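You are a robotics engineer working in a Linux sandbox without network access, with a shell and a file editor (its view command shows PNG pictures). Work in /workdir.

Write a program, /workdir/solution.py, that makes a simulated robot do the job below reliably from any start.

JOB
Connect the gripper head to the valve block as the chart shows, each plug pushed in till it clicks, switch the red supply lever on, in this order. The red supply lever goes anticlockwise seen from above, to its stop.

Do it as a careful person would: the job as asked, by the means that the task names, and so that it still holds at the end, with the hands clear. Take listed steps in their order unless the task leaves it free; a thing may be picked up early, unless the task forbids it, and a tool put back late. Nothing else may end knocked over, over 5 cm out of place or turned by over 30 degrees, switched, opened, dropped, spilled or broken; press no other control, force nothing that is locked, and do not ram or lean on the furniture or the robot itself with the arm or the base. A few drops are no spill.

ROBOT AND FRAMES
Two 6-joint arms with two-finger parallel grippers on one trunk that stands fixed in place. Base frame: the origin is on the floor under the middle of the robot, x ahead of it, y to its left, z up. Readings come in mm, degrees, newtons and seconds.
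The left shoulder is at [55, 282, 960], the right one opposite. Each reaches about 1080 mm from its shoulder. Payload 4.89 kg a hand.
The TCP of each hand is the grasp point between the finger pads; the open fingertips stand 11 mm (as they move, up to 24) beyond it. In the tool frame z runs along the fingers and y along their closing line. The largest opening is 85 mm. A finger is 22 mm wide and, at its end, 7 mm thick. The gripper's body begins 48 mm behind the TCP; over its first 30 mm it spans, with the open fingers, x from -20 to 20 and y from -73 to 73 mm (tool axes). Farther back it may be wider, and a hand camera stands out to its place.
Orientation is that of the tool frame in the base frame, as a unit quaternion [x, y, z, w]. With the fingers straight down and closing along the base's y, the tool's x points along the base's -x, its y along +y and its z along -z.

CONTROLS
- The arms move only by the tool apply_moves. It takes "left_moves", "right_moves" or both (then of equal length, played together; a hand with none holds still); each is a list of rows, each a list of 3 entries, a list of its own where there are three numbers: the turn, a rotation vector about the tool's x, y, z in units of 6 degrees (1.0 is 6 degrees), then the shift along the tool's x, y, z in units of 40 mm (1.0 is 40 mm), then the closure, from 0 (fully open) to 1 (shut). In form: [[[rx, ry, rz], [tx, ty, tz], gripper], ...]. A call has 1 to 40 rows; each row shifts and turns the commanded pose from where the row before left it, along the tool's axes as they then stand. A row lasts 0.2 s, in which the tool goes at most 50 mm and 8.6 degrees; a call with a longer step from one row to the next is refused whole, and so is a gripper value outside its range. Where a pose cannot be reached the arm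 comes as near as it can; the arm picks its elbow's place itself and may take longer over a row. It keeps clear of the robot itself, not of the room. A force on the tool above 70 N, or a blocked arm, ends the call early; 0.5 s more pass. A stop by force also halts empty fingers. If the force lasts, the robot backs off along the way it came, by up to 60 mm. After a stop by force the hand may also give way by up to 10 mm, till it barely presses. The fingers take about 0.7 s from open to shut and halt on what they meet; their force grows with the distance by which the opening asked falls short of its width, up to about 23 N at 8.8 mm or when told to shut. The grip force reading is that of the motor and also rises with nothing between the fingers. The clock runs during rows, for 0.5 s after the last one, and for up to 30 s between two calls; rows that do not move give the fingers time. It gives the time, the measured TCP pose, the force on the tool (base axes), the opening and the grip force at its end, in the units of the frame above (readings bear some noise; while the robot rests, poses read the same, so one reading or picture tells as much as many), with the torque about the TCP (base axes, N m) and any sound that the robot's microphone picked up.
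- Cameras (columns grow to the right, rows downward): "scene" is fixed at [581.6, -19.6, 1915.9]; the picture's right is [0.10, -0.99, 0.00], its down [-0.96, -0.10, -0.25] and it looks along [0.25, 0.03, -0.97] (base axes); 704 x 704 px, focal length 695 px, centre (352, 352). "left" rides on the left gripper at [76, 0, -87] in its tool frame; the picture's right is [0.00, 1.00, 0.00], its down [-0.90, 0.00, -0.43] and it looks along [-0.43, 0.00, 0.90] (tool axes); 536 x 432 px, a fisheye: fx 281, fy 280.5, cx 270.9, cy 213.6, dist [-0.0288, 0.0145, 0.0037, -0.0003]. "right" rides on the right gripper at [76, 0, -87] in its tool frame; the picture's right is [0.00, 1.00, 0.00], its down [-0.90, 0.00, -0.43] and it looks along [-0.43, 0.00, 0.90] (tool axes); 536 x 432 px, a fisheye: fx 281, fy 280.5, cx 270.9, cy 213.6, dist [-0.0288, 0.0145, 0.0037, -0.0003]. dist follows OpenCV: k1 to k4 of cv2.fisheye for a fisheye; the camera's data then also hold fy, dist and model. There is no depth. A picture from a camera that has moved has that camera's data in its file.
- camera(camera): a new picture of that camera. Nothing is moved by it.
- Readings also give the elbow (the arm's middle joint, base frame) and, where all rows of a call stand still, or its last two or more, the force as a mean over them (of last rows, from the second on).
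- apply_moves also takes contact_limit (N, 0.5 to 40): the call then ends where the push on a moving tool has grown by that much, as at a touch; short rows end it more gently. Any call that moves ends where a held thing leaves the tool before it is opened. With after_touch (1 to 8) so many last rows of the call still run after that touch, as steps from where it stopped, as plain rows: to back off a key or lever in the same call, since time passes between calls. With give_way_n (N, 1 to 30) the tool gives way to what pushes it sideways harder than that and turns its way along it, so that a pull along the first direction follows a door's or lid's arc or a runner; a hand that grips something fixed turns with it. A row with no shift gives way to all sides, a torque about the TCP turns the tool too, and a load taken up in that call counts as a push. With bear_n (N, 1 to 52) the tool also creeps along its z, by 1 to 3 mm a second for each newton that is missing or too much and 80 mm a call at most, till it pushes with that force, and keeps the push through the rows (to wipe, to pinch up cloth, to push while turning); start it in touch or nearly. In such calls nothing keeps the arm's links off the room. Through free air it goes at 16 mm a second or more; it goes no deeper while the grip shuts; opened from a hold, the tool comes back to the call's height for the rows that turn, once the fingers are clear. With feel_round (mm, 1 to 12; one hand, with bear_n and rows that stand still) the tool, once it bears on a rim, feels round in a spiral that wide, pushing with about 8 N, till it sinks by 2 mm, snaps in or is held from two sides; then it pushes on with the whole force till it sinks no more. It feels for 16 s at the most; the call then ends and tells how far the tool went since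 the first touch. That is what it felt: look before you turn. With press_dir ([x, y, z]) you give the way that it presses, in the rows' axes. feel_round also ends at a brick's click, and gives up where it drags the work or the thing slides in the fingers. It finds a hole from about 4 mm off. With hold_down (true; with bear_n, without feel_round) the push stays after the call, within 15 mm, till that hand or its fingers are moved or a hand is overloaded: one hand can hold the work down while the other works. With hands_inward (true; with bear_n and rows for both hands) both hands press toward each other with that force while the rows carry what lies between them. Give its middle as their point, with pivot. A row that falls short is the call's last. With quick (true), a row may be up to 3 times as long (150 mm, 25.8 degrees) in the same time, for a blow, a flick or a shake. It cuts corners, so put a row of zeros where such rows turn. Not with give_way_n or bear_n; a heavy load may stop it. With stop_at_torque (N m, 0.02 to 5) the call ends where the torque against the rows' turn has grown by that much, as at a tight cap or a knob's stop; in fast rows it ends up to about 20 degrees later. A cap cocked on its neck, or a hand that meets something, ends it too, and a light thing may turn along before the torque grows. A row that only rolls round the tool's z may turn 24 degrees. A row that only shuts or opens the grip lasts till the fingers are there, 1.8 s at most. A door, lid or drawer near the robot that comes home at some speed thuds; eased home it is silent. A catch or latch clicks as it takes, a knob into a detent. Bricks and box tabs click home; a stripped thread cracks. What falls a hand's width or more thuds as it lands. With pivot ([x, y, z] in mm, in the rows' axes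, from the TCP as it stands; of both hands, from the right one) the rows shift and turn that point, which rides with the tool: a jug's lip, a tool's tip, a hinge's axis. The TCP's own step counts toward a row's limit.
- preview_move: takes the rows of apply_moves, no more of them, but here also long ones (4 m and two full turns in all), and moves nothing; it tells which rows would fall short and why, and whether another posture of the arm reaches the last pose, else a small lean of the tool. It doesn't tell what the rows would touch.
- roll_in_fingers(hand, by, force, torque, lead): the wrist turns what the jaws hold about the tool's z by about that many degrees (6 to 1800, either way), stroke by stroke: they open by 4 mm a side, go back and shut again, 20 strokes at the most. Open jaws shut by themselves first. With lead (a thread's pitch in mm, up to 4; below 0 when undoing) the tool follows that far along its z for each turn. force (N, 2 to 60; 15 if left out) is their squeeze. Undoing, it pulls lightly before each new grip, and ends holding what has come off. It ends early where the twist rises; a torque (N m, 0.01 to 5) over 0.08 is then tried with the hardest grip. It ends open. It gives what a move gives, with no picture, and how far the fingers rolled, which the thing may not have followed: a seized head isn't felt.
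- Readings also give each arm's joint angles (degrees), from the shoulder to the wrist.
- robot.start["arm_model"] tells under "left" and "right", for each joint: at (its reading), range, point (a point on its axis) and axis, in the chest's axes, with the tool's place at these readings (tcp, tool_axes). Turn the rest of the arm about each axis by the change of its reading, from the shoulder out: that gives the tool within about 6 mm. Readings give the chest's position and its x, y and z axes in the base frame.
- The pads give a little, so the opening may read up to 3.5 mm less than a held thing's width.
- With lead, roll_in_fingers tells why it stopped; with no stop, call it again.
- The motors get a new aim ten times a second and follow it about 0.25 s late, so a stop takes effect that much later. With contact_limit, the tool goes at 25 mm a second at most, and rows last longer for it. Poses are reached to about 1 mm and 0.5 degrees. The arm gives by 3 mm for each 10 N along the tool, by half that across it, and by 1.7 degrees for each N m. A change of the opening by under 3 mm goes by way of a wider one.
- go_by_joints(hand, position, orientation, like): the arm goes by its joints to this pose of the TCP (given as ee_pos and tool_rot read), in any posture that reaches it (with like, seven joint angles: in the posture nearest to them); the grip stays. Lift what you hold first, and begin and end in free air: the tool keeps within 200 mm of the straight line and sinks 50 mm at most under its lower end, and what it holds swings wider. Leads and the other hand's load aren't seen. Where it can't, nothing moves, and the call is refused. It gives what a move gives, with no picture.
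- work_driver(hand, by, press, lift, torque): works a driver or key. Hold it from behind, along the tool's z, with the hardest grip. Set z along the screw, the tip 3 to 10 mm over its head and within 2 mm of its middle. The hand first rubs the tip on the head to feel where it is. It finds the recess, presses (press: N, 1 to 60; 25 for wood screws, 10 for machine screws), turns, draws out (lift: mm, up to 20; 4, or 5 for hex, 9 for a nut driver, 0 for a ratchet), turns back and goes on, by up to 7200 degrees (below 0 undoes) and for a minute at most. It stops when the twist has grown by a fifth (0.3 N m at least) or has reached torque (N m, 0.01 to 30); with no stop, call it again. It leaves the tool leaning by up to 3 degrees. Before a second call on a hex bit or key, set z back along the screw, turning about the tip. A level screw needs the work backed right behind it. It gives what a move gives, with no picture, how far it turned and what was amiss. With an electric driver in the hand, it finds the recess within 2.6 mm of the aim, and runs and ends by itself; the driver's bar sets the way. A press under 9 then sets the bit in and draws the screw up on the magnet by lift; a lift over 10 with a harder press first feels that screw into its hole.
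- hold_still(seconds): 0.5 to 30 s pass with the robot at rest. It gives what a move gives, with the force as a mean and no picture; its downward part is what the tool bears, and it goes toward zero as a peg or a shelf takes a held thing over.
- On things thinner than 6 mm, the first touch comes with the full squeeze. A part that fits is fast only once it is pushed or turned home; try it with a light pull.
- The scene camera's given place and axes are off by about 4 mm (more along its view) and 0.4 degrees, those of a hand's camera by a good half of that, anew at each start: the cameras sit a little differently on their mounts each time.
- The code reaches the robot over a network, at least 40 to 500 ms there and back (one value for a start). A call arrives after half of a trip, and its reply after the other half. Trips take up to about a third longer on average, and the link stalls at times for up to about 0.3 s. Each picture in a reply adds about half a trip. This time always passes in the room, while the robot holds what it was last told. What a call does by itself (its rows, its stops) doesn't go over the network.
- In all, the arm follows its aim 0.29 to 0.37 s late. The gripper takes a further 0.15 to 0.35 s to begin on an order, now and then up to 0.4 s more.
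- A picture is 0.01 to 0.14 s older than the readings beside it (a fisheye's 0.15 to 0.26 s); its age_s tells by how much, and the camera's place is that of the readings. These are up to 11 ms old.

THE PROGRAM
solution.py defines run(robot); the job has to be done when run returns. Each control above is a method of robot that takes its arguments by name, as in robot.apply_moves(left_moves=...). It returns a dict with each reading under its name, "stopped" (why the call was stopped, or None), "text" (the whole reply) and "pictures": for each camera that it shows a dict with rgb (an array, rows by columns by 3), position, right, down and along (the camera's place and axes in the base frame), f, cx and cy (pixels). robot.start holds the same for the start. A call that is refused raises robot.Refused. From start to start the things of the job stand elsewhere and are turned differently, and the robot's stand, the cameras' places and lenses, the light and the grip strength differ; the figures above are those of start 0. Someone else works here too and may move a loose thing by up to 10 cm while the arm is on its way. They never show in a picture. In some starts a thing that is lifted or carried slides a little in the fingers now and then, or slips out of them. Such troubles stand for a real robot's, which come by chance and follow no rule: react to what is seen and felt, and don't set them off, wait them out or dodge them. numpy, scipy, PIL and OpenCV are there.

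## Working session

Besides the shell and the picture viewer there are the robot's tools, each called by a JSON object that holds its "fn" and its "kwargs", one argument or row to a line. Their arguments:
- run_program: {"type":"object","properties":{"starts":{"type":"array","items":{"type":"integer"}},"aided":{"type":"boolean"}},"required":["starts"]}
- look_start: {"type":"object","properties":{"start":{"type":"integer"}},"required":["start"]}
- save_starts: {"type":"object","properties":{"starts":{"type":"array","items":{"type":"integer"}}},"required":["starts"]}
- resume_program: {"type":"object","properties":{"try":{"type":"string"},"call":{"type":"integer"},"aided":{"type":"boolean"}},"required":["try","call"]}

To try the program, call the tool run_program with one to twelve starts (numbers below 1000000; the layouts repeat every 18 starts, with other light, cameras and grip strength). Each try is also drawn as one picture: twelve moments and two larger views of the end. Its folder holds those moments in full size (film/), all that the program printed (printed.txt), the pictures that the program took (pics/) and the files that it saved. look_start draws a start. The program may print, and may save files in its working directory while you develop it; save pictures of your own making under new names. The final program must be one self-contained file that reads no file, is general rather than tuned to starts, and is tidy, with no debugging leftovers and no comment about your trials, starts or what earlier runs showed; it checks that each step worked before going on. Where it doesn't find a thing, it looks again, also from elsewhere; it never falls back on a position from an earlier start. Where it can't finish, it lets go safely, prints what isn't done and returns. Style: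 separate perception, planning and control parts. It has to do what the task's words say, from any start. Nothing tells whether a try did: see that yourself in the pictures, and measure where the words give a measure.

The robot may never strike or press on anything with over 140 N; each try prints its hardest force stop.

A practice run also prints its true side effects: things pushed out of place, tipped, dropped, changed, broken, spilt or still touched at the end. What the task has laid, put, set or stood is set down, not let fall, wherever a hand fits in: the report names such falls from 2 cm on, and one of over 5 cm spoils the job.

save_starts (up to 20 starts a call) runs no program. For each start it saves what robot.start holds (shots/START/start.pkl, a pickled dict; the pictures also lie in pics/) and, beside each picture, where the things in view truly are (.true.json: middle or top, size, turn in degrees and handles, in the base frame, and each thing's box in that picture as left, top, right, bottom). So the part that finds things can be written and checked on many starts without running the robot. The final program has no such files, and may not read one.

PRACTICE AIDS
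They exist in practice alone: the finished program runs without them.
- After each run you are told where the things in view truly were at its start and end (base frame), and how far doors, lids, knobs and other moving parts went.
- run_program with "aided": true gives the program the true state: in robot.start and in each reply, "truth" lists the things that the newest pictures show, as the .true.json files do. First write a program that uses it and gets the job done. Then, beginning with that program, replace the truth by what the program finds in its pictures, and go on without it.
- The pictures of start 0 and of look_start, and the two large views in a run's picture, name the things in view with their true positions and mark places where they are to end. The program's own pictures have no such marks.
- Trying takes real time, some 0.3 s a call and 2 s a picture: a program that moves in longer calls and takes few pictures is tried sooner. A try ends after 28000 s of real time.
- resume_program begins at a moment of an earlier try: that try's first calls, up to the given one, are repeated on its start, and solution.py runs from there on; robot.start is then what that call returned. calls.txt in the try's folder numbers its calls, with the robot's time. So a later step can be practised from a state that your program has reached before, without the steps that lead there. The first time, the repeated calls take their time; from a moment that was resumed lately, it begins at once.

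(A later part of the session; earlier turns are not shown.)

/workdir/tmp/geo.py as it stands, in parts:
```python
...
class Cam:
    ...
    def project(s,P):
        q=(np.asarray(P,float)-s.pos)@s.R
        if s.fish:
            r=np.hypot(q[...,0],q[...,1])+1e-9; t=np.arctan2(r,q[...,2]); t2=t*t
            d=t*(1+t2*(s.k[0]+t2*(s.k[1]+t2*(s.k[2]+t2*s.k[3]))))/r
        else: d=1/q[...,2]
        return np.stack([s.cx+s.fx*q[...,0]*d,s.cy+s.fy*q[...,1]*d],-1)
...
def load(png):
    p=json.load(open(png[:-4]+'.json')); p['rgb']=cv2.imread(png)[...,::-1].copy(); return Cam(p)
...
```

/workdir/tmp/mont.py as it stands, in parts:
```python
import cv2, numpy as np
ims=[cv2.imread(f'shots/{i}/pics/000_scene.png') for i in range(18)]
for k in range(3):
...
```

View /workdir/tmp/s.png

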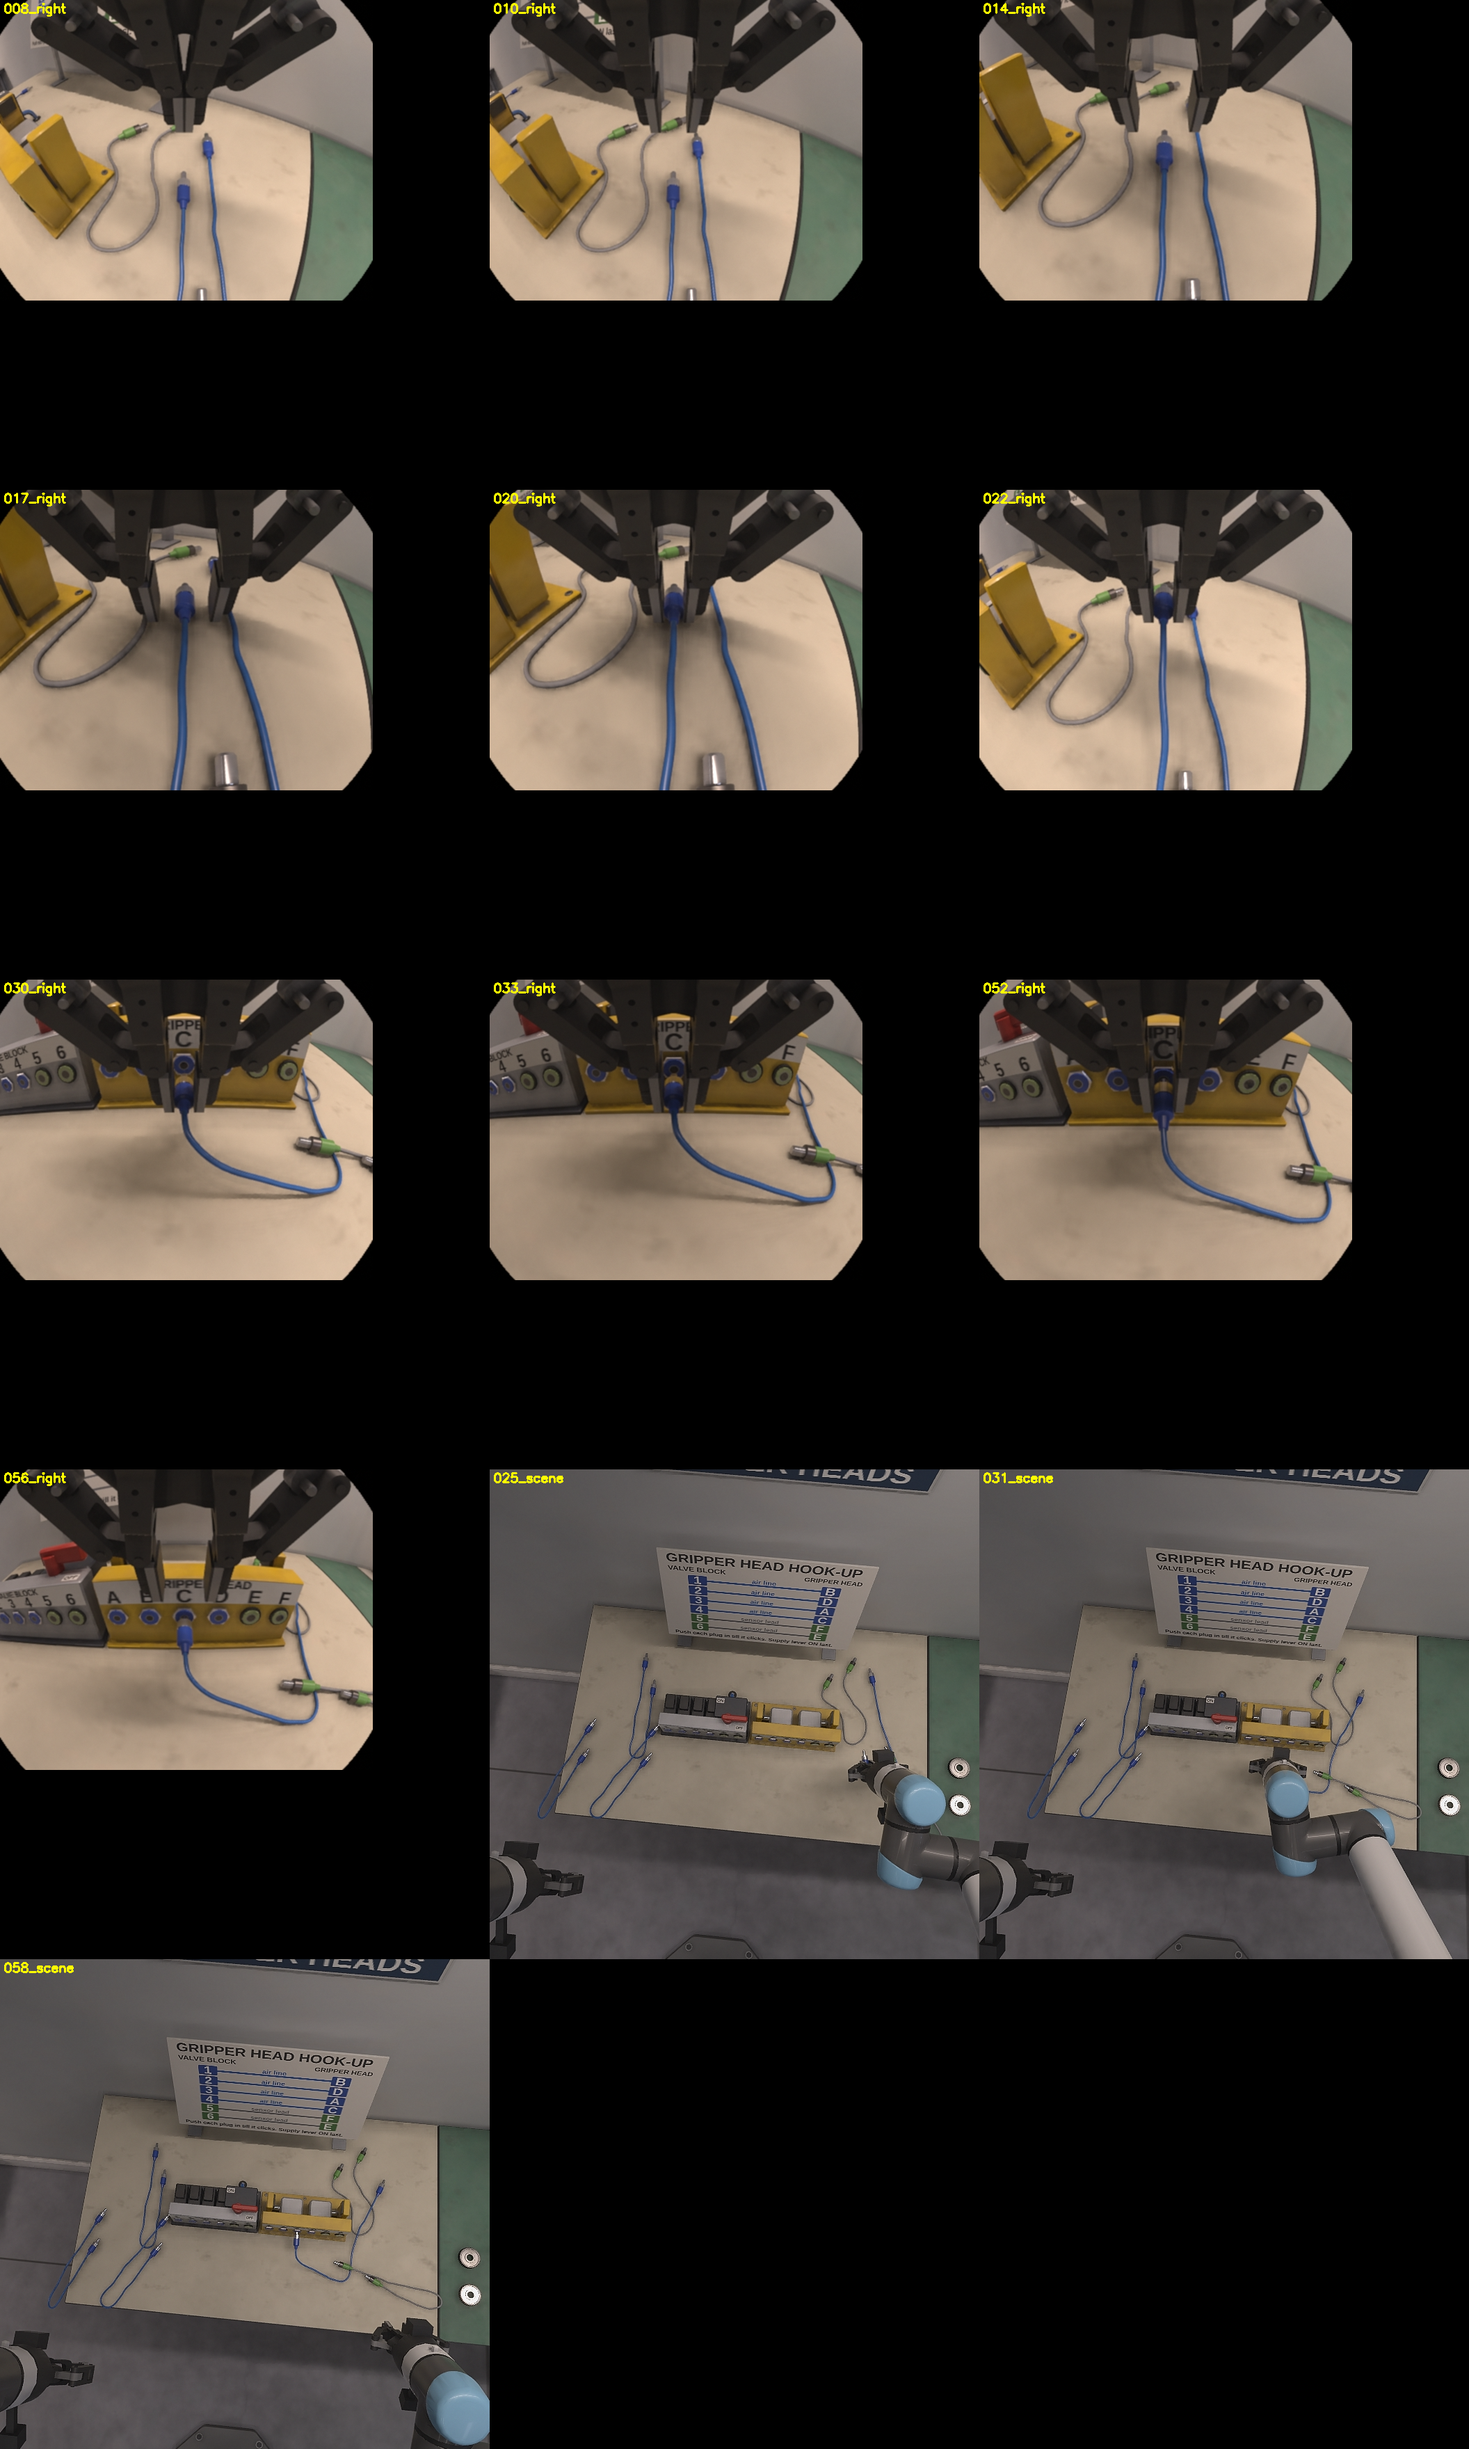

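```bash
cd /workdir; python3 -c "
import cv2,numpy as np
t=[]
for n in [17,20,22,30,33,52,56]:
    im=cv2.imread(f'runs/003_start0/pics/{n:03d}_right.png')[::-1,::-1]
    im=im[95:225,225:305] if n!=56 else im[150:280,225:305]
    im=(255*(im/255.)**.6).astype(np.uint8)
    t.append(cv2.resize(im,None,fx=2.8,fy=2.8,interpolation=cv2.INTER_CUBIC))
cv2.imwrite('tmp/z.png',np.hstack(t))
"; cd tmp; python3 -c "
from geo import *
def top(c,P,yaw,s=8):
    a=np.array([np.cos(np.radians(yaw)),np.sin(np.radians(yaw)),0]); b=np.array([-a[1],a[0],0])
    U,V=np.meshgrid(np.arange(-50,40,1/s),np.arange(14,-14,-1/s))
    uv=c.project(P+U[...,None]*a+V[...,None]*b).astype(np.float32)
    im=cv2.remap(c.rgb,uv[...,0],uv[...,1],cv2.INTER_CUBIC)[...,::-1].copy()
    for u in range(-50,40,10): cv2.line(im,((u+50)*s,0),((u+50)*s,12 if u else 30),(0,0,255))
    return im
D='../runs/002_start0/pics/'
cv2.imwrite('z2.png',np.vstack([np.hstack([top(load(D+'026_right.png'),np.array([934,-333,737]),28),top(load(D+'028_right.png'),np.array([934,-333,737]),28)]),np.hstack([top(load(D+'028_right.png'),np.array([988,-221,737]),-25),top(load(D+'024_right.png'),np.array([988,-221,737]),-25)])]))
"
```

```text
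(no output)
```

View /workdir/tmp/z.png

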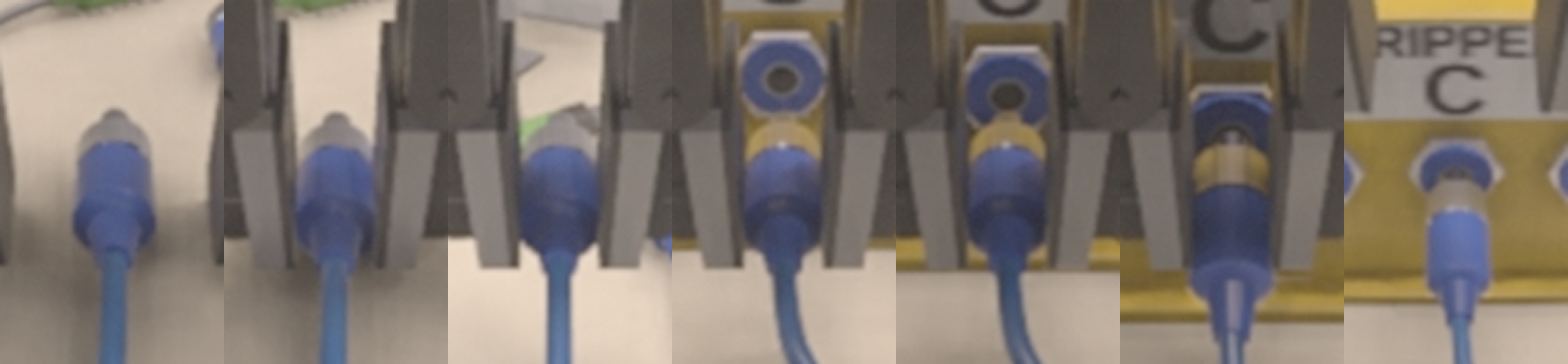

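View /workdir/tmp/z2.png

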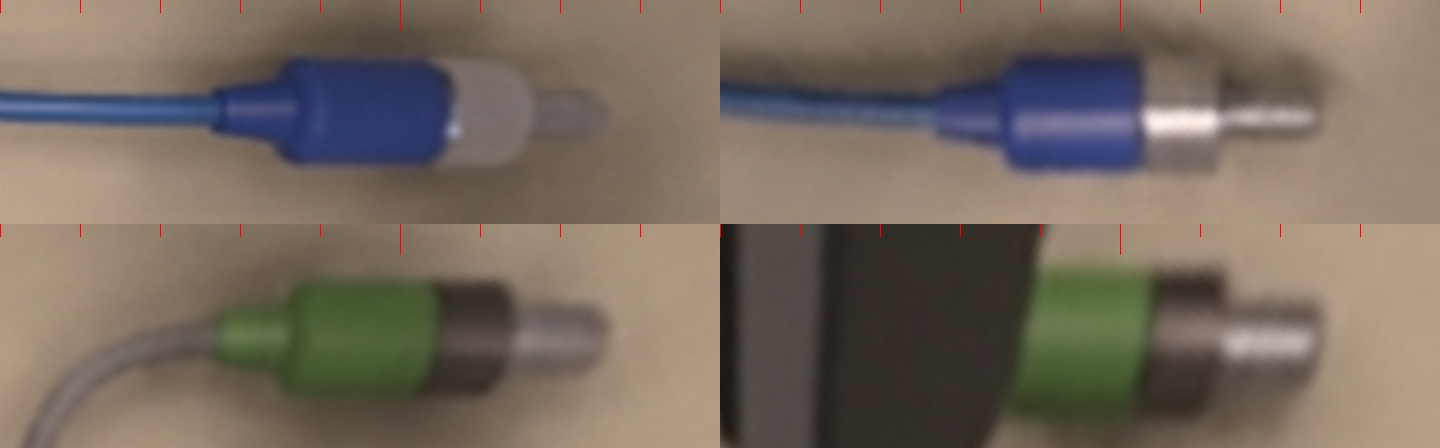

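```bash
cd /workdir; cat > tmp/base.py <<'E'
import numpy as np, cv2, time
from scipy.spatial.transform import Rotation as Rot
np.set_printoptions(precision=2,suppress=True,linewidth=200)
DOWN=np.diag([-1.,1,-1])
def orient(yaw,tilt):
    return Rot.from_euler('z',yaw,degrees=True).as_matrix()@Rot.from_euler('y',-tilt,degrees=True).as_matrix()@DOWN
class Arm:
    def __init__(s,robot,side):
        s.r=robot; s.side=side; s.g=0.; s.take(robot.start); s.sync()
    def sync(s): s.cp,s.cR=s.p.copy(),s.R.copy()
    def take(s,o):
        s.o=o; s.p=np.array(o[s.side+'_ee_pos']); s.R=Rot.from_quat(o[s.side+'_tool_rot']).as_matrix(); s.F=np.array(o[s.side+'_contact_force'])
    def rows(s,way,step=45,turn=8):
        p,R=s.cp,s.cR; rows=[]
        for q,S in way:
            q=np.array(q,float)
            rv=Rot.from_matrix(R.T@S).as_rotvec()
            n=int(max(1,np.ceil(np.linalg.norm(q-p)/step),np.ceil(np.degrees(np.linalg.norm(rv))/turn)))
            d=(q-p)/n
            for i in range(n):
                rows.append([list(np.degrees(rv)/n/6),list(R.T@d/40),s.g])
                R=R@Rot.from_rotvec(rv/n).as_matrix()
            p=q
        s.cp,s.cR=p,R
        return rows
    def send(s,rows,**k):
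        o=s.r.apply_moves(**{s.side+'_moves':rows},**k); s.take(o); return o
    def show(s,tag):
        o=s.o
        print(tag,s.p,'err',s.p-s.cp,np.degrees(Rot.from_matrix(s.cR.T@s.R).as_rotvec()),'t',o['time_s'],'F',s.F,'w',o[s.side+'_grip_width'],o['stopped'],[l for l in o['text'].split('\n') if not l.startswith(('left','right','chest','time','truth'))])
    def go(s,p,R=None,step=45,still=0,tag='go',**k):
        R=s.cR if R is None else R
        rows=s.rows([(p,R)],step)+[[[0,0,0],[0,0,0],s.g]]*still
        while rows:
            o=s.send(rows[:40],**k); rows=rows[40:]
        if tag: s.show(tag)
        if o['stopped']: s.sync()
        return o
    def fine(s,p,tol=.35,n=4,tag='fine'):
        for i in range(n):
            if np.linalg.norm(p-s.p)<tol: break
            s.go(s.cp+p-s.p,still=1,tag=tag)
    def grip(s,g):
        s.g=g; o=s.send([[[0,0,0],[0,0,0],g]]); s.show('grip'); return o
def plugs(o,near,r=60):
    return [(t['name'],t['centre'],t['yaw'],t.get('tilt')) for t in o.get('truth',[]) if 'size' in t and np.linalg.norm(np.array(t['centre'])-near)<r]
E
cat tmp/base.py - > solution.py <<'E'
def run(robot):
    L,R=Arm(robot,'left'),Arm(robot,'right')
    print(type(robot.start['truth']),len(robot.start['truth']))
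    yaw=28; ax=np.array([np.cos(np.radians(yaw)),np.sin(np.radians(yaw)),0])
    S=orient(yaw,10)
    c=np.array([934,-333,737.])
    tcp=c-ax*7+[0,0,20]
    R.g=.65
    R.go(tcp+[0,0,100],S)
    R.go(tcp+[0,0,6],S,still=1); R.fine(tcp)
    R.grip(1); off=R.R.T@(c+24*ax-R.p); print('tip in tool',off)
    R.go(tcp+[0,0,60],S,step=20)
    R.go([760,-300,850],orient(10,10),step=25)
    S=orient(0,10)
    port=np.array([814.2,-123.5,775])
    pre=port-[5,0,0]-S@off
    R.go(pre+[-10,0,40],S,step=25)
    R.go(pre,S,step=25,still=2); R.fine(pre); o=robot.camera(camera='right'); print(plugs(o,R.p),R.p+R.R@off)
    for dy,dz in [(0,0),(0,1.5),(0,-1.5),(0,3),(0,-3),(1.5,0),(-1.5,0),(3,0)]:
        q=pre+[0,dy,dz]
        R.go(q,S,still=1,tag='back'); R.fine(q,tag=None)
        print('tip',R.p+R.R@off-port)
        R.go(R.cp+[14,0,0],step=2,contact_limit=4,tag=f'probe {dy} {dz}'); print('   tip',R.p+R.R@off-port)
        R.go(R.cp*[0,1,1]+[pre[0],0,0],tag='out')
    R.go(pre,S,still=1,tag='back'); R.fine(pre,tag=None)
    o=robot.camera(camera='right'); print(plugs(o,R.p),R.p+R.R@off)
    for i in range(18):
        R.go(R.cp+[1.5,0,0],still=2,tag='push'); print('   tip',R.p+R.R@off-port)
        if np.linalg.norm(R.F)>28: break
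    o=robot.camera(camera='right'); print(plugs(o,R.p),R.p+R.R@off)
    R.grip(.68)
    R.go(R.cp+[-10,0,60],S); robot.camera(camera='right')
E
```

```text
(no output)
```

{"fn": "run_program", "kwargs": {
  "starts": [0],
  "aided": true
}}

```text
start 0: the program ran to its end; ended at 161 s after 100 calls; force stops 0; side effects: none; picture: runs/004_start0/film.png
truly, at the start (base frame, mm): blue air line middle [668.0, 420.0, 728.0]; air coupling middle [812.0, 366.0, 737.0], turned -117.0 degrees; air coupling middle [735.0, 370.0, 737.0], turned -117.0 degrees; blue air line middle [843.0, 243.0, 733.0]; air coupling middle [996.0, 253.0, 737.0], turned -91.0 degrees; air coupling middle [926.0, 223.0, 737.0], turned -91.0 degrees; blue air line middle [680.0, 275.0, 734.0]; air coupling middle [817.0, 206.0, 737.0], turned -122.0 degrees; air coupling middle [741.0, 216.0, 737.0], turned -121.0 degrees; blue air line middle [869.0, -387.0, 733.0]; air coupling middle [934.0, -333.0, 737.0], turned -62.0 degrees; air coupling middle [1011.0, -328.0, 737.0], turned -62.0 degrees; grey sensor lead middle [912.0, -274.0, 733.0]; sensor plug middle [988.0, -221.0, 737.0], turned -115.0 degrees; sensor plug middle [1038.0, -279.0, 737.0], turned -115.0 degrees; grey sensor lead middle [686.0, -464.0, 733.0]
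truly, at the end (base frame, mm): blue air line middle [668.0, 420.0, 728.0]; air coupling middle [812.0, 366.0, 737.0], turned -117.0 degrees; air coupling middle [735.0, 370.0, 737.0], turned -117.0 degrees; blue air line middle [843.0, 243.0, 733.0]; air coupling middle [996.0, 253.0, 737.0], turned -91.0 degrees; air coupling middle [926.0, 223.0, 737.0], turned -91.0 degrees; blue air line middle [680.0, 275.0, 734.0]; air coupling middle [817.0, 206.0, 737.0], turned -122.0 degrees; air coupling middle [741.0, 216.0, 737.0], turned -121.0 degrees; blue air line middle [787.0, -238.0, 742.0]; air coupling middle [802.0, -123.0, 775.0], turned -90.0 degrees; air coupling middle [953.0, -330.0, 737.0], turned -111.0 degrees; grey sensor lead middle [911.0, -272.0, 733.0]; sensor plug middle [988.0, -221.0, 737.0], turned -115.0 degrees; sensor plug middle [1038.0, -279.0, 737.0], turned -115.0 degrees; grey sensor lead middle [703.0, -388.0, 733.0]
9] t 130.1 F [ 0.   0.1 -0.4] w 13.8 None []
   tip [-1.02  0.65  0.33]
push [ 783.9 -123.8  795.2] err [-1.26  1.77 -0.34] [-0.61 -0.21 -0.41] t 131.8 F [-1.2  2.   0.5] w 13.8 None []
   tip [0.74 0.31 0.37]
push [ 785.4 -123.8  795.1] err [-1.26  1.77 -0.44] [-0.61 -0.21 -0.41] t 133.4 F [-2.9  2.4  0.1] w 13.8 None []
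   tip [2.24 0.31 0.27]
push [ 787.8 -123.6  795.2] err [-0.36  1.97 -0.34] [-0.61 -0.21 -0.41] t 135.2 F [-2.4  3.1 -0.2] w 13.8 None []
   tip [4.64 0.51 0.37]
push [ 788.6 -123.8  795. ] err [-1.06  1.77 -0.54] [-0.62 -0.1  -0.52] t 137.0 F [-3.9  0.6  1.2] w 13.8 None []
   tip [5.4  0.37 0.11]
push [ 789.1 -123.5  795.1] err [-2.06  2.07 -0.44] [-0.74  0.02 -0.51] t 138.7 F [-5.9  1.7  1.8] w 13.8 None []
   tip [5.86 0.72 0.15]
push [ 789.9 -123.5  795.2] err [-2.76  2.07 -0.34] [-0.73  0.13 -0.4 ] t 140.4 F [-8.   0.9  1.4] w 13.8 None []
   tip [6.62 0.66 0.19]
push [ 790.7 -123.5  795.4] err [-3.46  2.07 -0.14] [-0.61  0.24 -0.41] t 142.1 F [-10.5   0.9   2.6] w 13.8 None []
   tip [7.38 0.61 0.32]
push [ 793.  -123.6  795.2] err [-2.66  1.97 -0.34] [-0.61  0.02 -0.41] t 143.8 F [-9.1  0.6  3.5] w 13.8 None []
   tip [9.76 0.51 0.25]
push [ 794.8 -123.4  795.4] err [-2.36  2.17 -0.14] [-0.49  0.02 -0.3 ] t 145.5 F [-7.7 -0.9  3.4] w 13.8 None ['heard: snap']
   tip [11.56  0.61  0.44]
push [ 795.  -123.4  795.6] err [-3.66  2.17  0.06] [-0.49  0.36 -0.3 ] t 147.2 F [-13.1  -0.5   1.9] w 13.8 None []
   tip [11.64  0.61  0.46]
push [ 795.2 -123.4  795.6] err [-4.96  2.17  0.06] [-0.49  0.48 -0.3 ] t 149.0 F [-15.9   0.1   3.2] w 13.8 None []
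   tip [11.8   0.61  0.39]
push [ 796.2 -123.4  795.7] err [-5.46  2.17  0.16] [-0.48  0.6  -0.19] t 150.7 F [-17.7  -0.5   4.5] w 13.8 None []
   tip [12.76  0.55  0.43]
push [ 798.  -123.2  796.1] err [-5.16  2.37  0.56] [-0.48  0.71 -0.19] t 152.4 F [-18.7   0.2   4.7] w 13.8 None []
   tip [14.52  0.75  0.77]
push [ 798.5 -123.2  796.2] err [-6.16  2.37  0.66] [-0.48  0.82 -0.19] t 154.1 F [-22.2  -1.3   6.5] w 13.8 None []
   tip [14.98  0.75  0.81]
push [ 798.5 -123.2  796.2] err [-7.66  2.37  0.66] [-0.47  1.05 -0.07] t 155.8 F [-27.1  -2.1   6.3] w 13.8 None []
   tip [14.9   0.69  0.69]
[('air coupling', [802.0, -123.0, 775.0], -90.0, 90)] [ 829.1  -122.81  775.69]
grip [ 798.5 -123.2  796.2] err [-7.66  2.37  0.66] [-0.47  1.05 -0.07] t 159.0 F [ 0.2 -0.4  0.1] w 27.7 None []
go [ 795.5 -123.6  855.3] err [-0.66  1.97 -0.24] [-0.58 -0.44 -0.06] t 160.5 F [0.5 0.9 0.1] w 27.7 None []
```

```bash
cd /workdir; d=$(ls -d runs/* | tail -1); head -62 $d/printed.txt | cut -c1-230
```

```text
<class 'list'> 16
go [ 927.4 -337.8  857.7] err [-0.42 -1.51  0.7 ] [0.   0.07 0.12] t 4.0 F [ 0.3 -0.2  1. ] w 29.2 None []
go [ 927.2 -337.6  762.8] err [-0.62 -1.31 -0.2 ] [0.12 0.09 0.11] t 5.9 F [0.  0.  0.3] w 29.2 None []
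fine [ 927.9 -335.3  756.9] err [-0.54 -0.33 -0.3 ] [0.12 0.09 0.11] t 7.5 F [-0.3 -0.4  0.6] w 29.2 None []
fine [ 928.2 -336.6  757. ] err [-0.16 -0.64 -0.3 ] [ 0.14 -0.02  0.11] t 9.0 F [ 0.  -0.4  0.4] w 29.2 None []
fine [ 927.8 -335.4  757. ] err [-0.18  0.25 -0.3 ] [0.12 0.09 0.11] t 10.6 F [-0.3  0.1 -0.1] w 29.2 None []
fine [ 927.9 -336.3  757. ] err [-0.1   0.23 -0.3 ] [ 0.14 -0.02  0.11] t 12.0 F [-0.5 -0.2 -0.1] w 29.2 None []
grip [ 927.9 -336.3  757. ] err [-0.1   0.23 -0.3 ] [0.12 0.09 0.11] t 13.8 F [ 0.9 -0.2  0.2] w 13.8 None []
tip in tool [-27.03   0.15  25.02]
go [ 927.  -335.7  816.4] err [-0.82  0.59 -0.6 ] [0.12 0.09 0.11] t 15.5 F [-0.1 -0.6  0. ] w 13.8 None []
go [ 759.5 -299.5  850. ] err [-0.5  0.5  0. ] [-0.08  0.2  -0.13] t 18.0 F [ 0.6 -0.1  0. ] w 13.8 None []
go [ 766.9 -122.8  834.2] err [-1.33  0.85 -0.75] [ 0.08  0.02 -0.35] t 20.7 F [ 1.1 -0.2  0.4] w 13.8 None []
go [ 777.7 -124.4  795.6] err [-0.53 -0.75  0.65] [-0.03  0.02 -0.34] t 22.6 F [1.  0.1 0.2] w 13.8 None []
fine [ 778.5 -123.5  794.6] err [-0.26 -0.59  0.3 ] [-0.03  0.02 -0.34] t 24.1 F [1.2 0.  0.4] w 13.8 None []
fine [ 778.5 -123.5  794.5] err [ 0.   -0.44 -0.15] [-0.03  0.02 -0.34] t 25.6 F [-0.1 -0.3  0.6] w 13.8 None []
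fine [ 778.5 -123.5  794.5] err [ 0.27 -0.29 -0.6 ] [-0.03  0.02 -0.34] t 27.1 F [-0.3  0.6  0.5] w 13.8 None []
fine [ 778.5 -123.5  794.5] err [ 0.54 -0.13 -1.04] [-0.03  0.02 -0.34] t 28.6 F [-0.1  0.5 -0.5] w 13.8 None []
[('air coupling', [785.0, -123.0, 775.0], -90.0, 90)] [ 809.46 -123.17  774.54]
back [ 778.5 -124.2  794.4] err [ 0.27 -0.55 -0.55] [-0.03  0.02 -0.34] t 30.8 F [ 0.1  0.  -0.2] w 13.8 None []
tip [-5.94  0.53 -0.46]
probe 0 0 [ 786.9 -123.2  794.8] err [-5.16  0.47 -0.54] [-0.03 -0.1  -0.34] t 39.0 F [ 3.4  1.  -0.7] w 13.8 stopped in row 7 (right hand): the force on the tool changed by as much as was asked; the commanded pose now lies on the
   tip [ 3.7   0.63 -0.1 ]
out [ 777.3 -123.   793.8] err [-0.93  0.2  -1.  ] [-0.    0.11 -0.  ] t 40.4 F [-0.1  0.3 -0.4] w 13.8 None []
back [ 777.5 -123.1  796. ] err [-0.73  0.55 -0.45] [0.02 0.02 0.23] t 41.9 F [0.7 0.  0.2] w 13.8 None []
tip [-5.04 -0.56  1.64]
probe 0 1.5 [ 784.  -122.9  794.9] err [-8.96  0.27 -1.14] [0.02 0.02 0.23] t 49.9 F [ 1.2  1.9 -1.1] w 13.8 stopped in row 5 (right hand): the force on the tool changed by as much as was asked; the commanded pose now lies on the 
   tip [ 0.76  0.64 -0.06]
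out [ 777.7 -123.7  795.6] err [-0.53 -0.8   0.7 ] [0. 0. 0.] t 51.1 F [-0.1  0.5 -0.5] w 13.8 None []
back [ 777.4 -124.5  794.5] err [-0.83 -0.85  1.05] [0.02 0.02 0.23] t 52.6 F [-0.1  0.6 -0.5] w 13.8 None []
tip [-5.34  0.64 -2.26]
probe 0 -1.5 [ 782.7 -123.1  793.9] err [-9.76 -1.23  2.46] [0.02 0.02 0.23] t 60.6 F [ 0.  -0.9  1. ] w 13.8 stopped in row 5 (right hand): the force on the tool changed by as much as was asked; the commanded pose now lies on the
   tip [-0.54  0.44 -1.06]
out [ 778.4 -122.5  792.5] err [ 0.17  0.6  -1.4 ] [0. 0. 0.] t 61.9 F [0.6 0.6 0.5] w 13.8 None []
back [ 778.3 -122.6  796.6] err [ 0.07  1.05 -1.35] [-0.03  0.02 -0.34] t 63.4 F [ 0.1 -0.4 -0.2] w 13.8 None []
tip [-5.14  0.73  2.64]
probe 0 3 [ 781.9 -123.7  797.7] err [-10.36  -0.63  -1.54] [-0.03  0.13 -0.34] t 71.4 F [-1.4  0.  -0.7] w 13.8 stopped in row 5 (right hand): the force on the tool changed by as much as was asked; the commanded pose now lies on 
   tip [-1.38  0.13  2.68]
out [ 778.4 -123.2  798.4] err [0.17 0.5  0.7 ] [ 0.   -0.11  0.  ] t 72.7 F [ 0.6 -0.6 -0.2] w 13.8 None []
back [ 778.8 -122.9  792.4] err [0.57 0.75 0.45] [0.02 0.02 0.23] t 74.2 F [ 0.3 -0.5  0. ] w 13.8 None []
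tip [-4.84 -0.46 -3.66]
probe 0 -3 [ 782.  -123.6  791.3] err [-10.16   0.37   0.26] [0.02 0.02 0.23] t 82.1 F [0.1 0.  0. ] w 13.8 stopped in row 5 (right hand): the force on the tool changed by as much as was asked; the commanded pose now lies on the r
   tip [-1.24 -0.06 -3.66]
out [ 779.1 -123.8  792.2] err [ 0.87 -0.2   0.9 ] [0. 0. 0.] t 83.3 F [ 0.6 -0.1 -0.4] w 13.8 None []
back [ 778.9 -122.9  796.1] err [ 0.67 -0.75  1.15] [0.02 0.02 0.23] t 84.9 F [-0.5 -0.9 -0.6] w 13.8 None []
tip [-4.24  1.94  0.04]
probe 1.5 0 [ 783.9 -122.8  795.3] err [-8.46 -1.63  0.86] [0.13 0.02 0.22] t 92.8 F [-0.3 -0.1  0.9] w 13.8 stopped in row 5 (right hand): the force on the tool changed by as much as was asked; the commanded pose now lies on the 
   tip [0.66 0.69 0.34]
out [ 777.5 -122.4  795.3] err [-0.73  0.4   0.  ] [-0.11  0.    0.01] t 94.3 F [ 0.3 -0.1  0.6] w 13.8 None []
back [ 777.7 -124.4  795.2] err [-0.53  0.75  0.25] [-0.03  0.02 -0.34] t 95.8 F [-0.1 -0.6 -0.6] w 13.8 None []
tip [-5.44 -0.97 -0.56]
probe -1.5 0 [ 784.5 -123.2  795.3] err [-8.06  2.77  0.36] [-0.04  0.02 -0.46] t 104.0 F [0.3 2.  0. ] w 13.8 stopped in row 6 (right hand): the force on the tool changed by as much as was asked; the commanded pose now lies on th
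   tip [1.26 0.69 0.34]
out [ 777.7 -124.3  795.1] err [-0.53 -1.1  -0.2 ] [0.12 0.   0.1 ] t 105.3 F [-0.2  0.9 -0.3] w 13.8 None []
back [ 777.4 -122.4  795.2] err [-0.83 -1.75  0.25] [0.13 0.02 0.22] t 106.9 F [-0.4  0.1 -0.1] w 13.8 None []
tip [-4.94  2.24  0.04]
probe 3 0 [ 784.2 -122.6  795.5] err [-8.46 -3.73 -0.04] [0.5  0.13 0.42] t 115.1 F [ 0.  -2.6  0.2] w 13.8 stopped in row 5 (right hand): the force on the tool changed by as much as was asked; the commanded pose now lies on the r
   tip [0.92 0.64 0.48]
out [ 777.6 -121.3  795.1] err [-0.63  1.3  -0.4 ] [-0.73 -0.46 -0.4 ] t 116.4 F [-1.  -0.2 -0.1] w 13.8 None []
back [ 777.3 -122.1  795.3] err [-0.93  1.55  0.35] [-0.6  -0.33 -0.29] t 118.0 F [0.4 0.3 0.7] w 13.8 None []
[('air coupling', [786.0, -123.0, 774.0], -90.0, 90)] [ 809.68 -122.55  774.53]
push [ 779.3 -123.8  795.1] err [-1.36  1.77 -0.44] [-0.6  -0.33 -0.29] t 126.5 F [ 0.4  0.8 -0.8] w 13.8 None []
   tip [-3.82  0.25  0.33]
```

```bash
cd /workdir/tmp; cat > t2.py <<'E'
from geo import *
np.set_printoptions(precision=1,suppress=True,linewidth=200)
D='../runs/002_start0/pics/'
cams={n:load(D+f'{n:03d}_right.png') for n in [2,5,7,9,12,14,16,19,21,24,26,28]}
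for c in cams.values():
    c.pos=c.pos+c.R@np.array([-.07,.51,-1.6])*.6
O=np.array([814.2,-30.2,730])
def top(c,z,u0,u1,v0,v1,s=3):
    V,U=np.meshgrid(np.arange(v1,v0,-1/s),np.arange(u1,u0,-1/s))
    uv=c.project(O+np.stack([U,V,np.full_like(U,z)],-1)).astype(np.float32)
    im=cv2.remap(c.rgb,uv[...,0],uv[...,1],cv2.INTER_CUBIC)[...,::-1].copy()
    for v in range(v0,v1,20):
        x=int((v1-v)*s); cv2.line(im,(x,0),(x,8),(0,255,0)); cv2.putText(im,str(v),(x-12,20),0,.35,(0,255,0))
    for u in range(u0,u1,20):
        y=int((u1-u)*s); cv2.line(im,(0,y),(8,y),(0,255,0)); cv2.putText(im,str(u),(10,y+4),0,.35,(0,255,0))
    return im
cv2.imwrite('z.png',np.vstack([top(cams[21],88,-20,120,-240,240),top(cams[19],88,-20,120,-240,240),top(cams[28],4,-20,140,-240,240)]))
# red lever triangulation
def red(c):
    f=c.rgb.astype(float)+1
    return ((f[...,0]/f[...,1]>1.9)&(f[...,1]/f[...,2]<1.5)&(f[...,0]>50))
g=np.stack(np.meshgrid(np.arange(0,60,1.),np.arange(0,100,1.),np.arange(80,125,1.),indexing='ij'),-1)
ok=np.ones(g.shape[:3],bool)
sc=load(D+'000_scene.png')
for c in [cams[19],cams[21]]+[cams[9]]:
    uv=np.round(c.project(g+O)).astype(int); m=red(c)|(c.rgb.max(-1)<70)&(c is cams[9]); ok&=m[uv[...,1].clip(0,431),uv[...,0].clip(0,535)]
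for z in range(0,45,4):
    p=g[:,:,z][ok[:,:,z]]
    if len(p): print(80+z,p.min(0),p.max(0))
E
python3 t2.py
```

```text
80 [27. 56. 80.] [51. 71. 80.]
84 [26. 52. 84.] [51. 70. 84.]
88 [25. 10. 88.] [50. 70. 88.]
92 [21. 43. 92.] [48. 70. 92.]
96 [19. 42. 96.] [46. 69. 96.]
100 [ 18.  10. 100.] [ 45.  69. 100.]
104 [ 17.   8. 104.] [ 43.  68. 104.]
108 [ 16.   9. 108.] [ 41.  68. 108.]
112 [ 15.   8. 112.] [ 39.  67. 112.]
116 [ 14.   8. 116.] [ 37.  66. 116.]
120 [ 13.   9. 120.] [ 33.  64. 120.]
```

View /workdir/tmp/z.png

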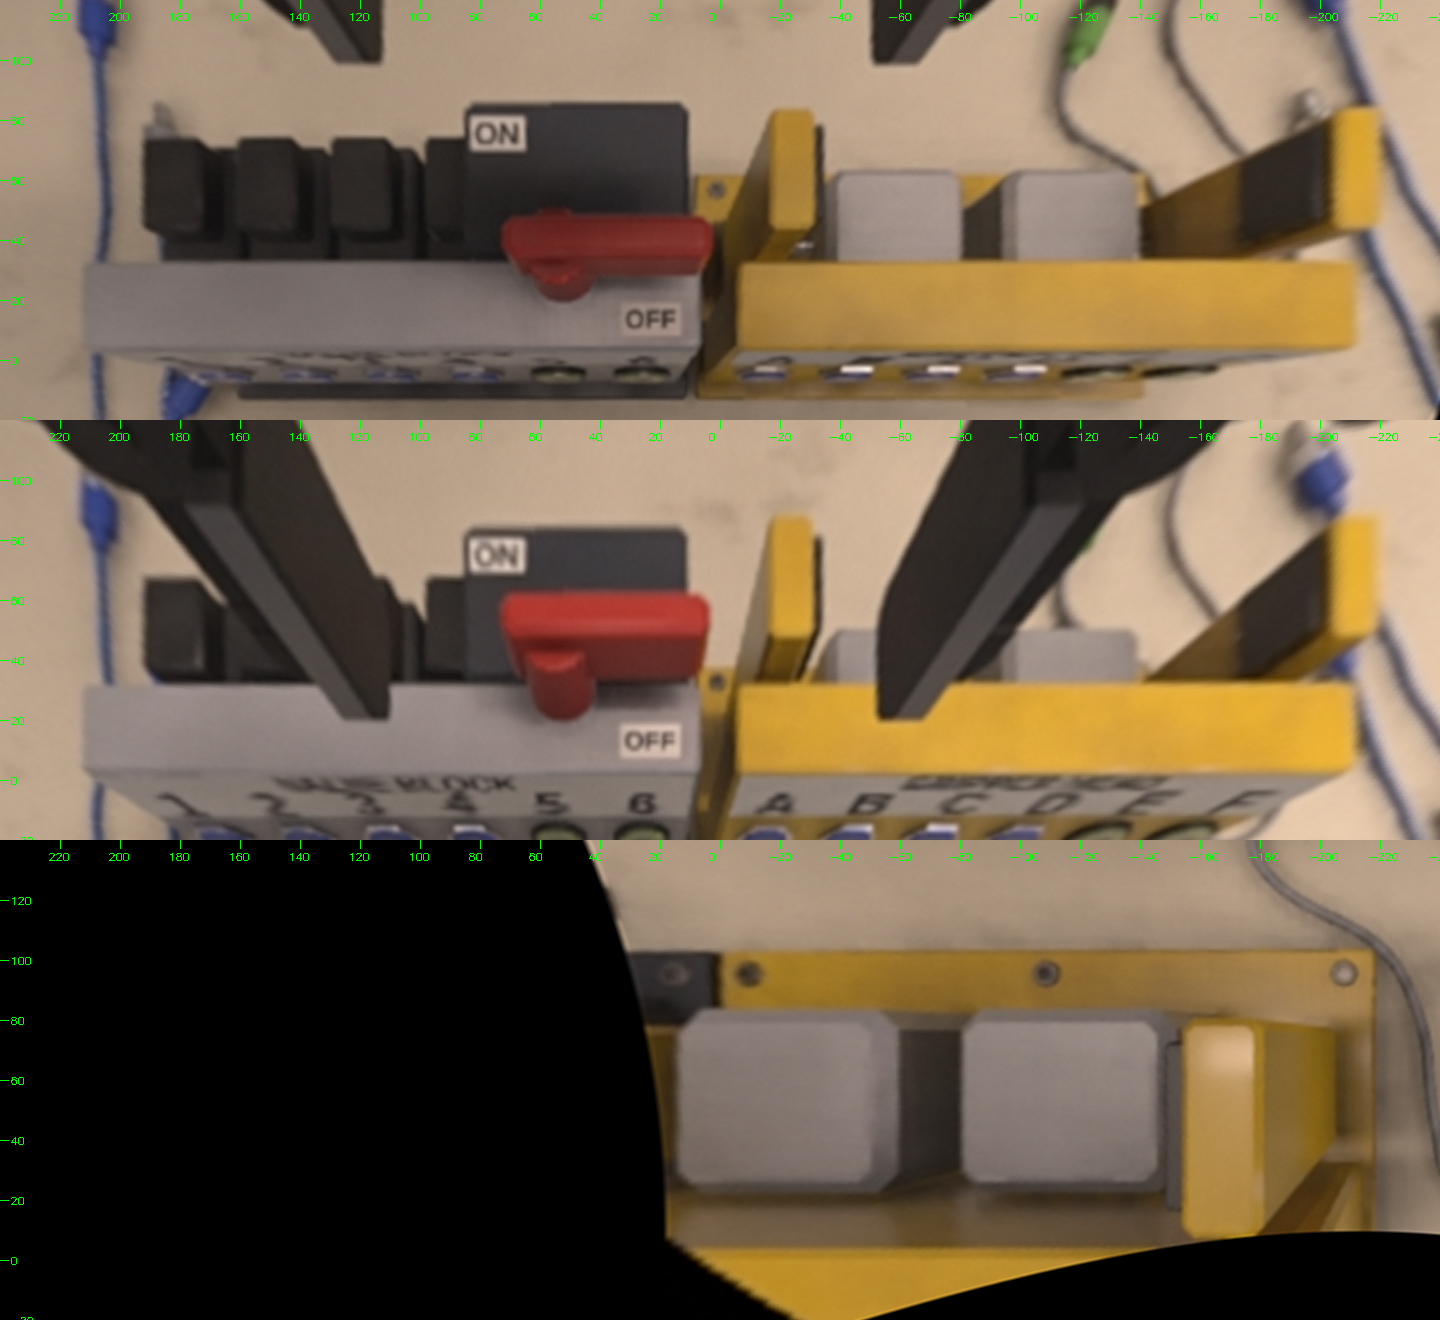

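```bash
cd /workdir/tmp; cat > t3.py <<'E'
from geo import *
np.set_printoptions(precision=2,suppress=True,linewidth=200)
def chroma(c):
    l=np.log(np.asarray(c,float)+8); return np.stack([l[...,0]-l[...,1],l[...,2]-l[...,1],l.mean(-1)],-1)
for i in range(18):
  for cam in ['scene','left']:
    c=load(f'../shots/{i}/pics/000_{cam}.png'); T=json.load(open(f'../shots/{i}/pics/000_{cam}.true.json'))['things']
    ch=chroma(cv2.GaussianBlur(c.rgb,(0,0),.7))
    tab=[];b=[];g=[]
    for t in T:
        if 'size' not in t: continue
        x0,y0,x1,y1=t['box']; p=ch[max(0,y0-4):y1+4,max(0,x0-4):x1+4].reshape(-1,3)
        if len(p)<30: continue
        tab.append(np.median(p,0))
        if t['name'][0]=='a': b.append(p[np.argsort(p[:,0]-p[:,1])[:12]].mean(0))
        else: g.append(p[np.argsort(p[:,0]+p[:,1])[:12]].mean(0))
    tab=np.median(tab,0)
    a=ch.reshape(-1,3)-tab
    red=a[np.argsort(-a[:,0])[:100]].mean(0); yel=a[np.argsort(a[:,1])[:600]].mean(0)
    if cam=='scene' or i<6: print(i,cam,'tab',tab,'blue',np.median(b,0)-tab,'green',np.median(g,0)-tab if g else None,'red',red,'yel',yel)
E
python3 t3.py
```

```text
0 scene tab [ 0.08 -0.11  4.7 ] blue [-0.26  0.66 -0.52] green [-0.33 -0.44 -0.28] red [ 0.71  0.03 -0.49] yel [ 0.14 -0.6  -0.14]Traceback (most recent call last):
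  File "/workdir/tmp/t3.py", line 12, in <module>
    x0,y0,x1,y1=t['box']; p=ch[max(0,y0-4):y1+4,max(0,x0-4):x1+4].reshape(-1,3)
                ~^^^^^^^
KeyError: 'box'
```

```bash
cd /workdir/tmp; sed -i "s/if 'size' not in t: continue/if 'size' not in t or 'box' not in t: continue/" t3.py; python3 t3.py
```

```text
0 scene tab [ 0.08 -0.11  4.7 ] blue [-0.26  0.66 -0.52] green [-0.33 -0.44 -0.28] red [ 0.71  0.03 -0.49] yel [ 0.14 -0.6  -0.14]
0 left tab [ 0.1  -0.1   5.08] blue [-0.21  0.6  -0.49] green None red [ 0.16 -0.86 -0.41] yel [ 0.14 -0.8  -0.31]
1 scene tab [ 0.09 -0.13  4.6 ] blue [-0.24  0.65 -0.49] green [-0.34 -0.4  -0.32] red [ 0.74  0.03 -0.47] yel [ 0.13 -0.63 -0.2 ]
1 left tab [ 0.1  -0.15  4.87] blue [-0.18  0.56 -0.55] green [-0.12 -0.11 -0.3 ] red [ 0.79  0.03 -0.7 ] yel [ 0.07 -0.39 -0.42]
2 scene tab [ 0.06 -0.08  4.93] blue [-0.26  0.67 -0.52] green [-0.3  -0.39 -0.32] red [ 0.67  0.03 -0.41] yel [ 0.16 -0.72 -0.51]
2 left tab [ 0.01 -0.06  4.94] blue [-0.24  0.64 -0.58] green [-0.2  -0.26 -0.31] red [ 0.62  0.06 -0.73] yel [ 0.09 -0.37 -0.04]
3 scene tab [ 0.08 -0.08  4.68] blue [-0.27  0.67 -0.54] green [-0.31 -0.41 -0.33] red [ 0.72  0.02 -0.45] yel [ 0.16 -0.71 -0.39]
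3 left tab [ 0.09 -0.11  5.  ] blue [-0.28  0.67 -0.62] green [ 0.07 -0.67 -0.19] red [ 0.63 -0.06 -0.68] yel [ 0.15 -0.81 -0.27]
4 scene tab [ 0.04 -0.13  4.84] blue [-0.23  0.64 -0.47] green [-0.32 -0.42 -0.23] red [ 0.77  0.01 -0.44] yel [ 0.14 -0.67 -0.17]
4 left tab [ 0.08 -0.11  5.06] blue [-0.24  0.62 -0.54] green [ 0.11 -0.69 -0.29] red [ 0.72  0.02 -0.75] yel [ 0.14 -0.81 -0.33]
5 scene tab [ 0.06 -0.11  4.87] blue [-0.29  0.69 -0.5 ] green [-0.31 -0.41 -0.34] red [ 0.68  0.03 -0.36] yel [ 0.16 -0.75 -0.52]
5 left tab [ 0.06 -0.13  5.02] blue [-0.25  0.63 -0.52] green [ 0.1  -0.71 -0.06] red [ 0.8   0.02 -0.56] yel [ 0.15 -0.79 -0.21]
6 scene tab [ 0.08 -0.14  4.75] blue [-0.26  0.66 -0.43] green [-0.34 -0.42 -0.23] red [ 0.69  0.03 -0.39] yel [ 0.13 -0.64 -0.15]
7 scene tab [ 0.03 -0.1   4.74] blue [-0.24  0.66 -0.51] green [-0.34 -0.44 -0.14] red [ 0.91 -0.01 -0.53] yel [ 0.15 -0.9  -0.14]
8 scene tab [ 0.12 -0.18  4.9 ] blue [-0.2   0.61 -0.52] green [-0.29 -0.39 -0.34] red [ 0.65  0.03 -0.45] yel [ 0.14 -0.66 -0.33]
9 scene tab [ 0.   -0.05  4.85] blue [-0.25  0.62 -0.59] green [-0.35 -0.49 -0.21] red [ 0.9  -0.03 -0.58] yel [ 0.16 -1.08 -0.2 ]
10 scene tab [ 0.08 -0.1   4.88] blue [-0.21  0.63 -0.52] green [-0.33 -0.41 -0.28] red [ 0.74  0.03 -0.51] yel [ 0.13 -0.62 -0.22]
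11 scene tab [ 0.05 -0.09  5.03] blue [-0.24  0.65 -0.51] green [-0.34 -0.43 -0.21] red [ 0.81  0.01 -0.51] yel [ 0.14 -0.75 -0.33]
12 scene tab [ 0.05 -0.08  4.68] blue [-0.26  0.66 -0.49] green [-0.33 -0.42 -0.24] red [ 0.65  0.03 -0.37] yel [ 0.14 -0.83 -0.2 ]
13 scene tab [ 0.06 -0.21  4.95] blue [-0.23  0.61 -0.47] green [-0.3  -0.39 -0.23] red [ 0.64  0.03 -0.33] yel [ 0.14 -0.63 -0.21]
14 scene tab [ 0.07 -0.13  4.93] blue [-0.26  0.67 -0.53] green [-0.32 -0.41 -0.27] red [ 0.78  0.01 -0.46] yel [ 0.14 -0.65 -0.16]
15 scene tab [-0.02 -0.09  4.8 ] blue [-0.25  0.65 -0.48] green [-0.34 -0.4  -0.27] red [ 0.71  0.03 -0.43] yel [ 0.13 -0.62 -0.2 ]
16 scene tab [ 0.08 -0.11  4.95] blue [-0.22  0.64 -0.53] green [-0.35 -0.46 -0.24] red [ 0.93 -0.03 -0.59] yel [ 0.16 -1.06 -0.41]
17 scene tab [ 0.01 -0.07  4.72] blue [-0.25  0.66 -0.42] green [-0.32 -0.4  -0.22] red [ 0.78  0.02 -0.38] yel [ 0.14 -0.71 -0.18]
```

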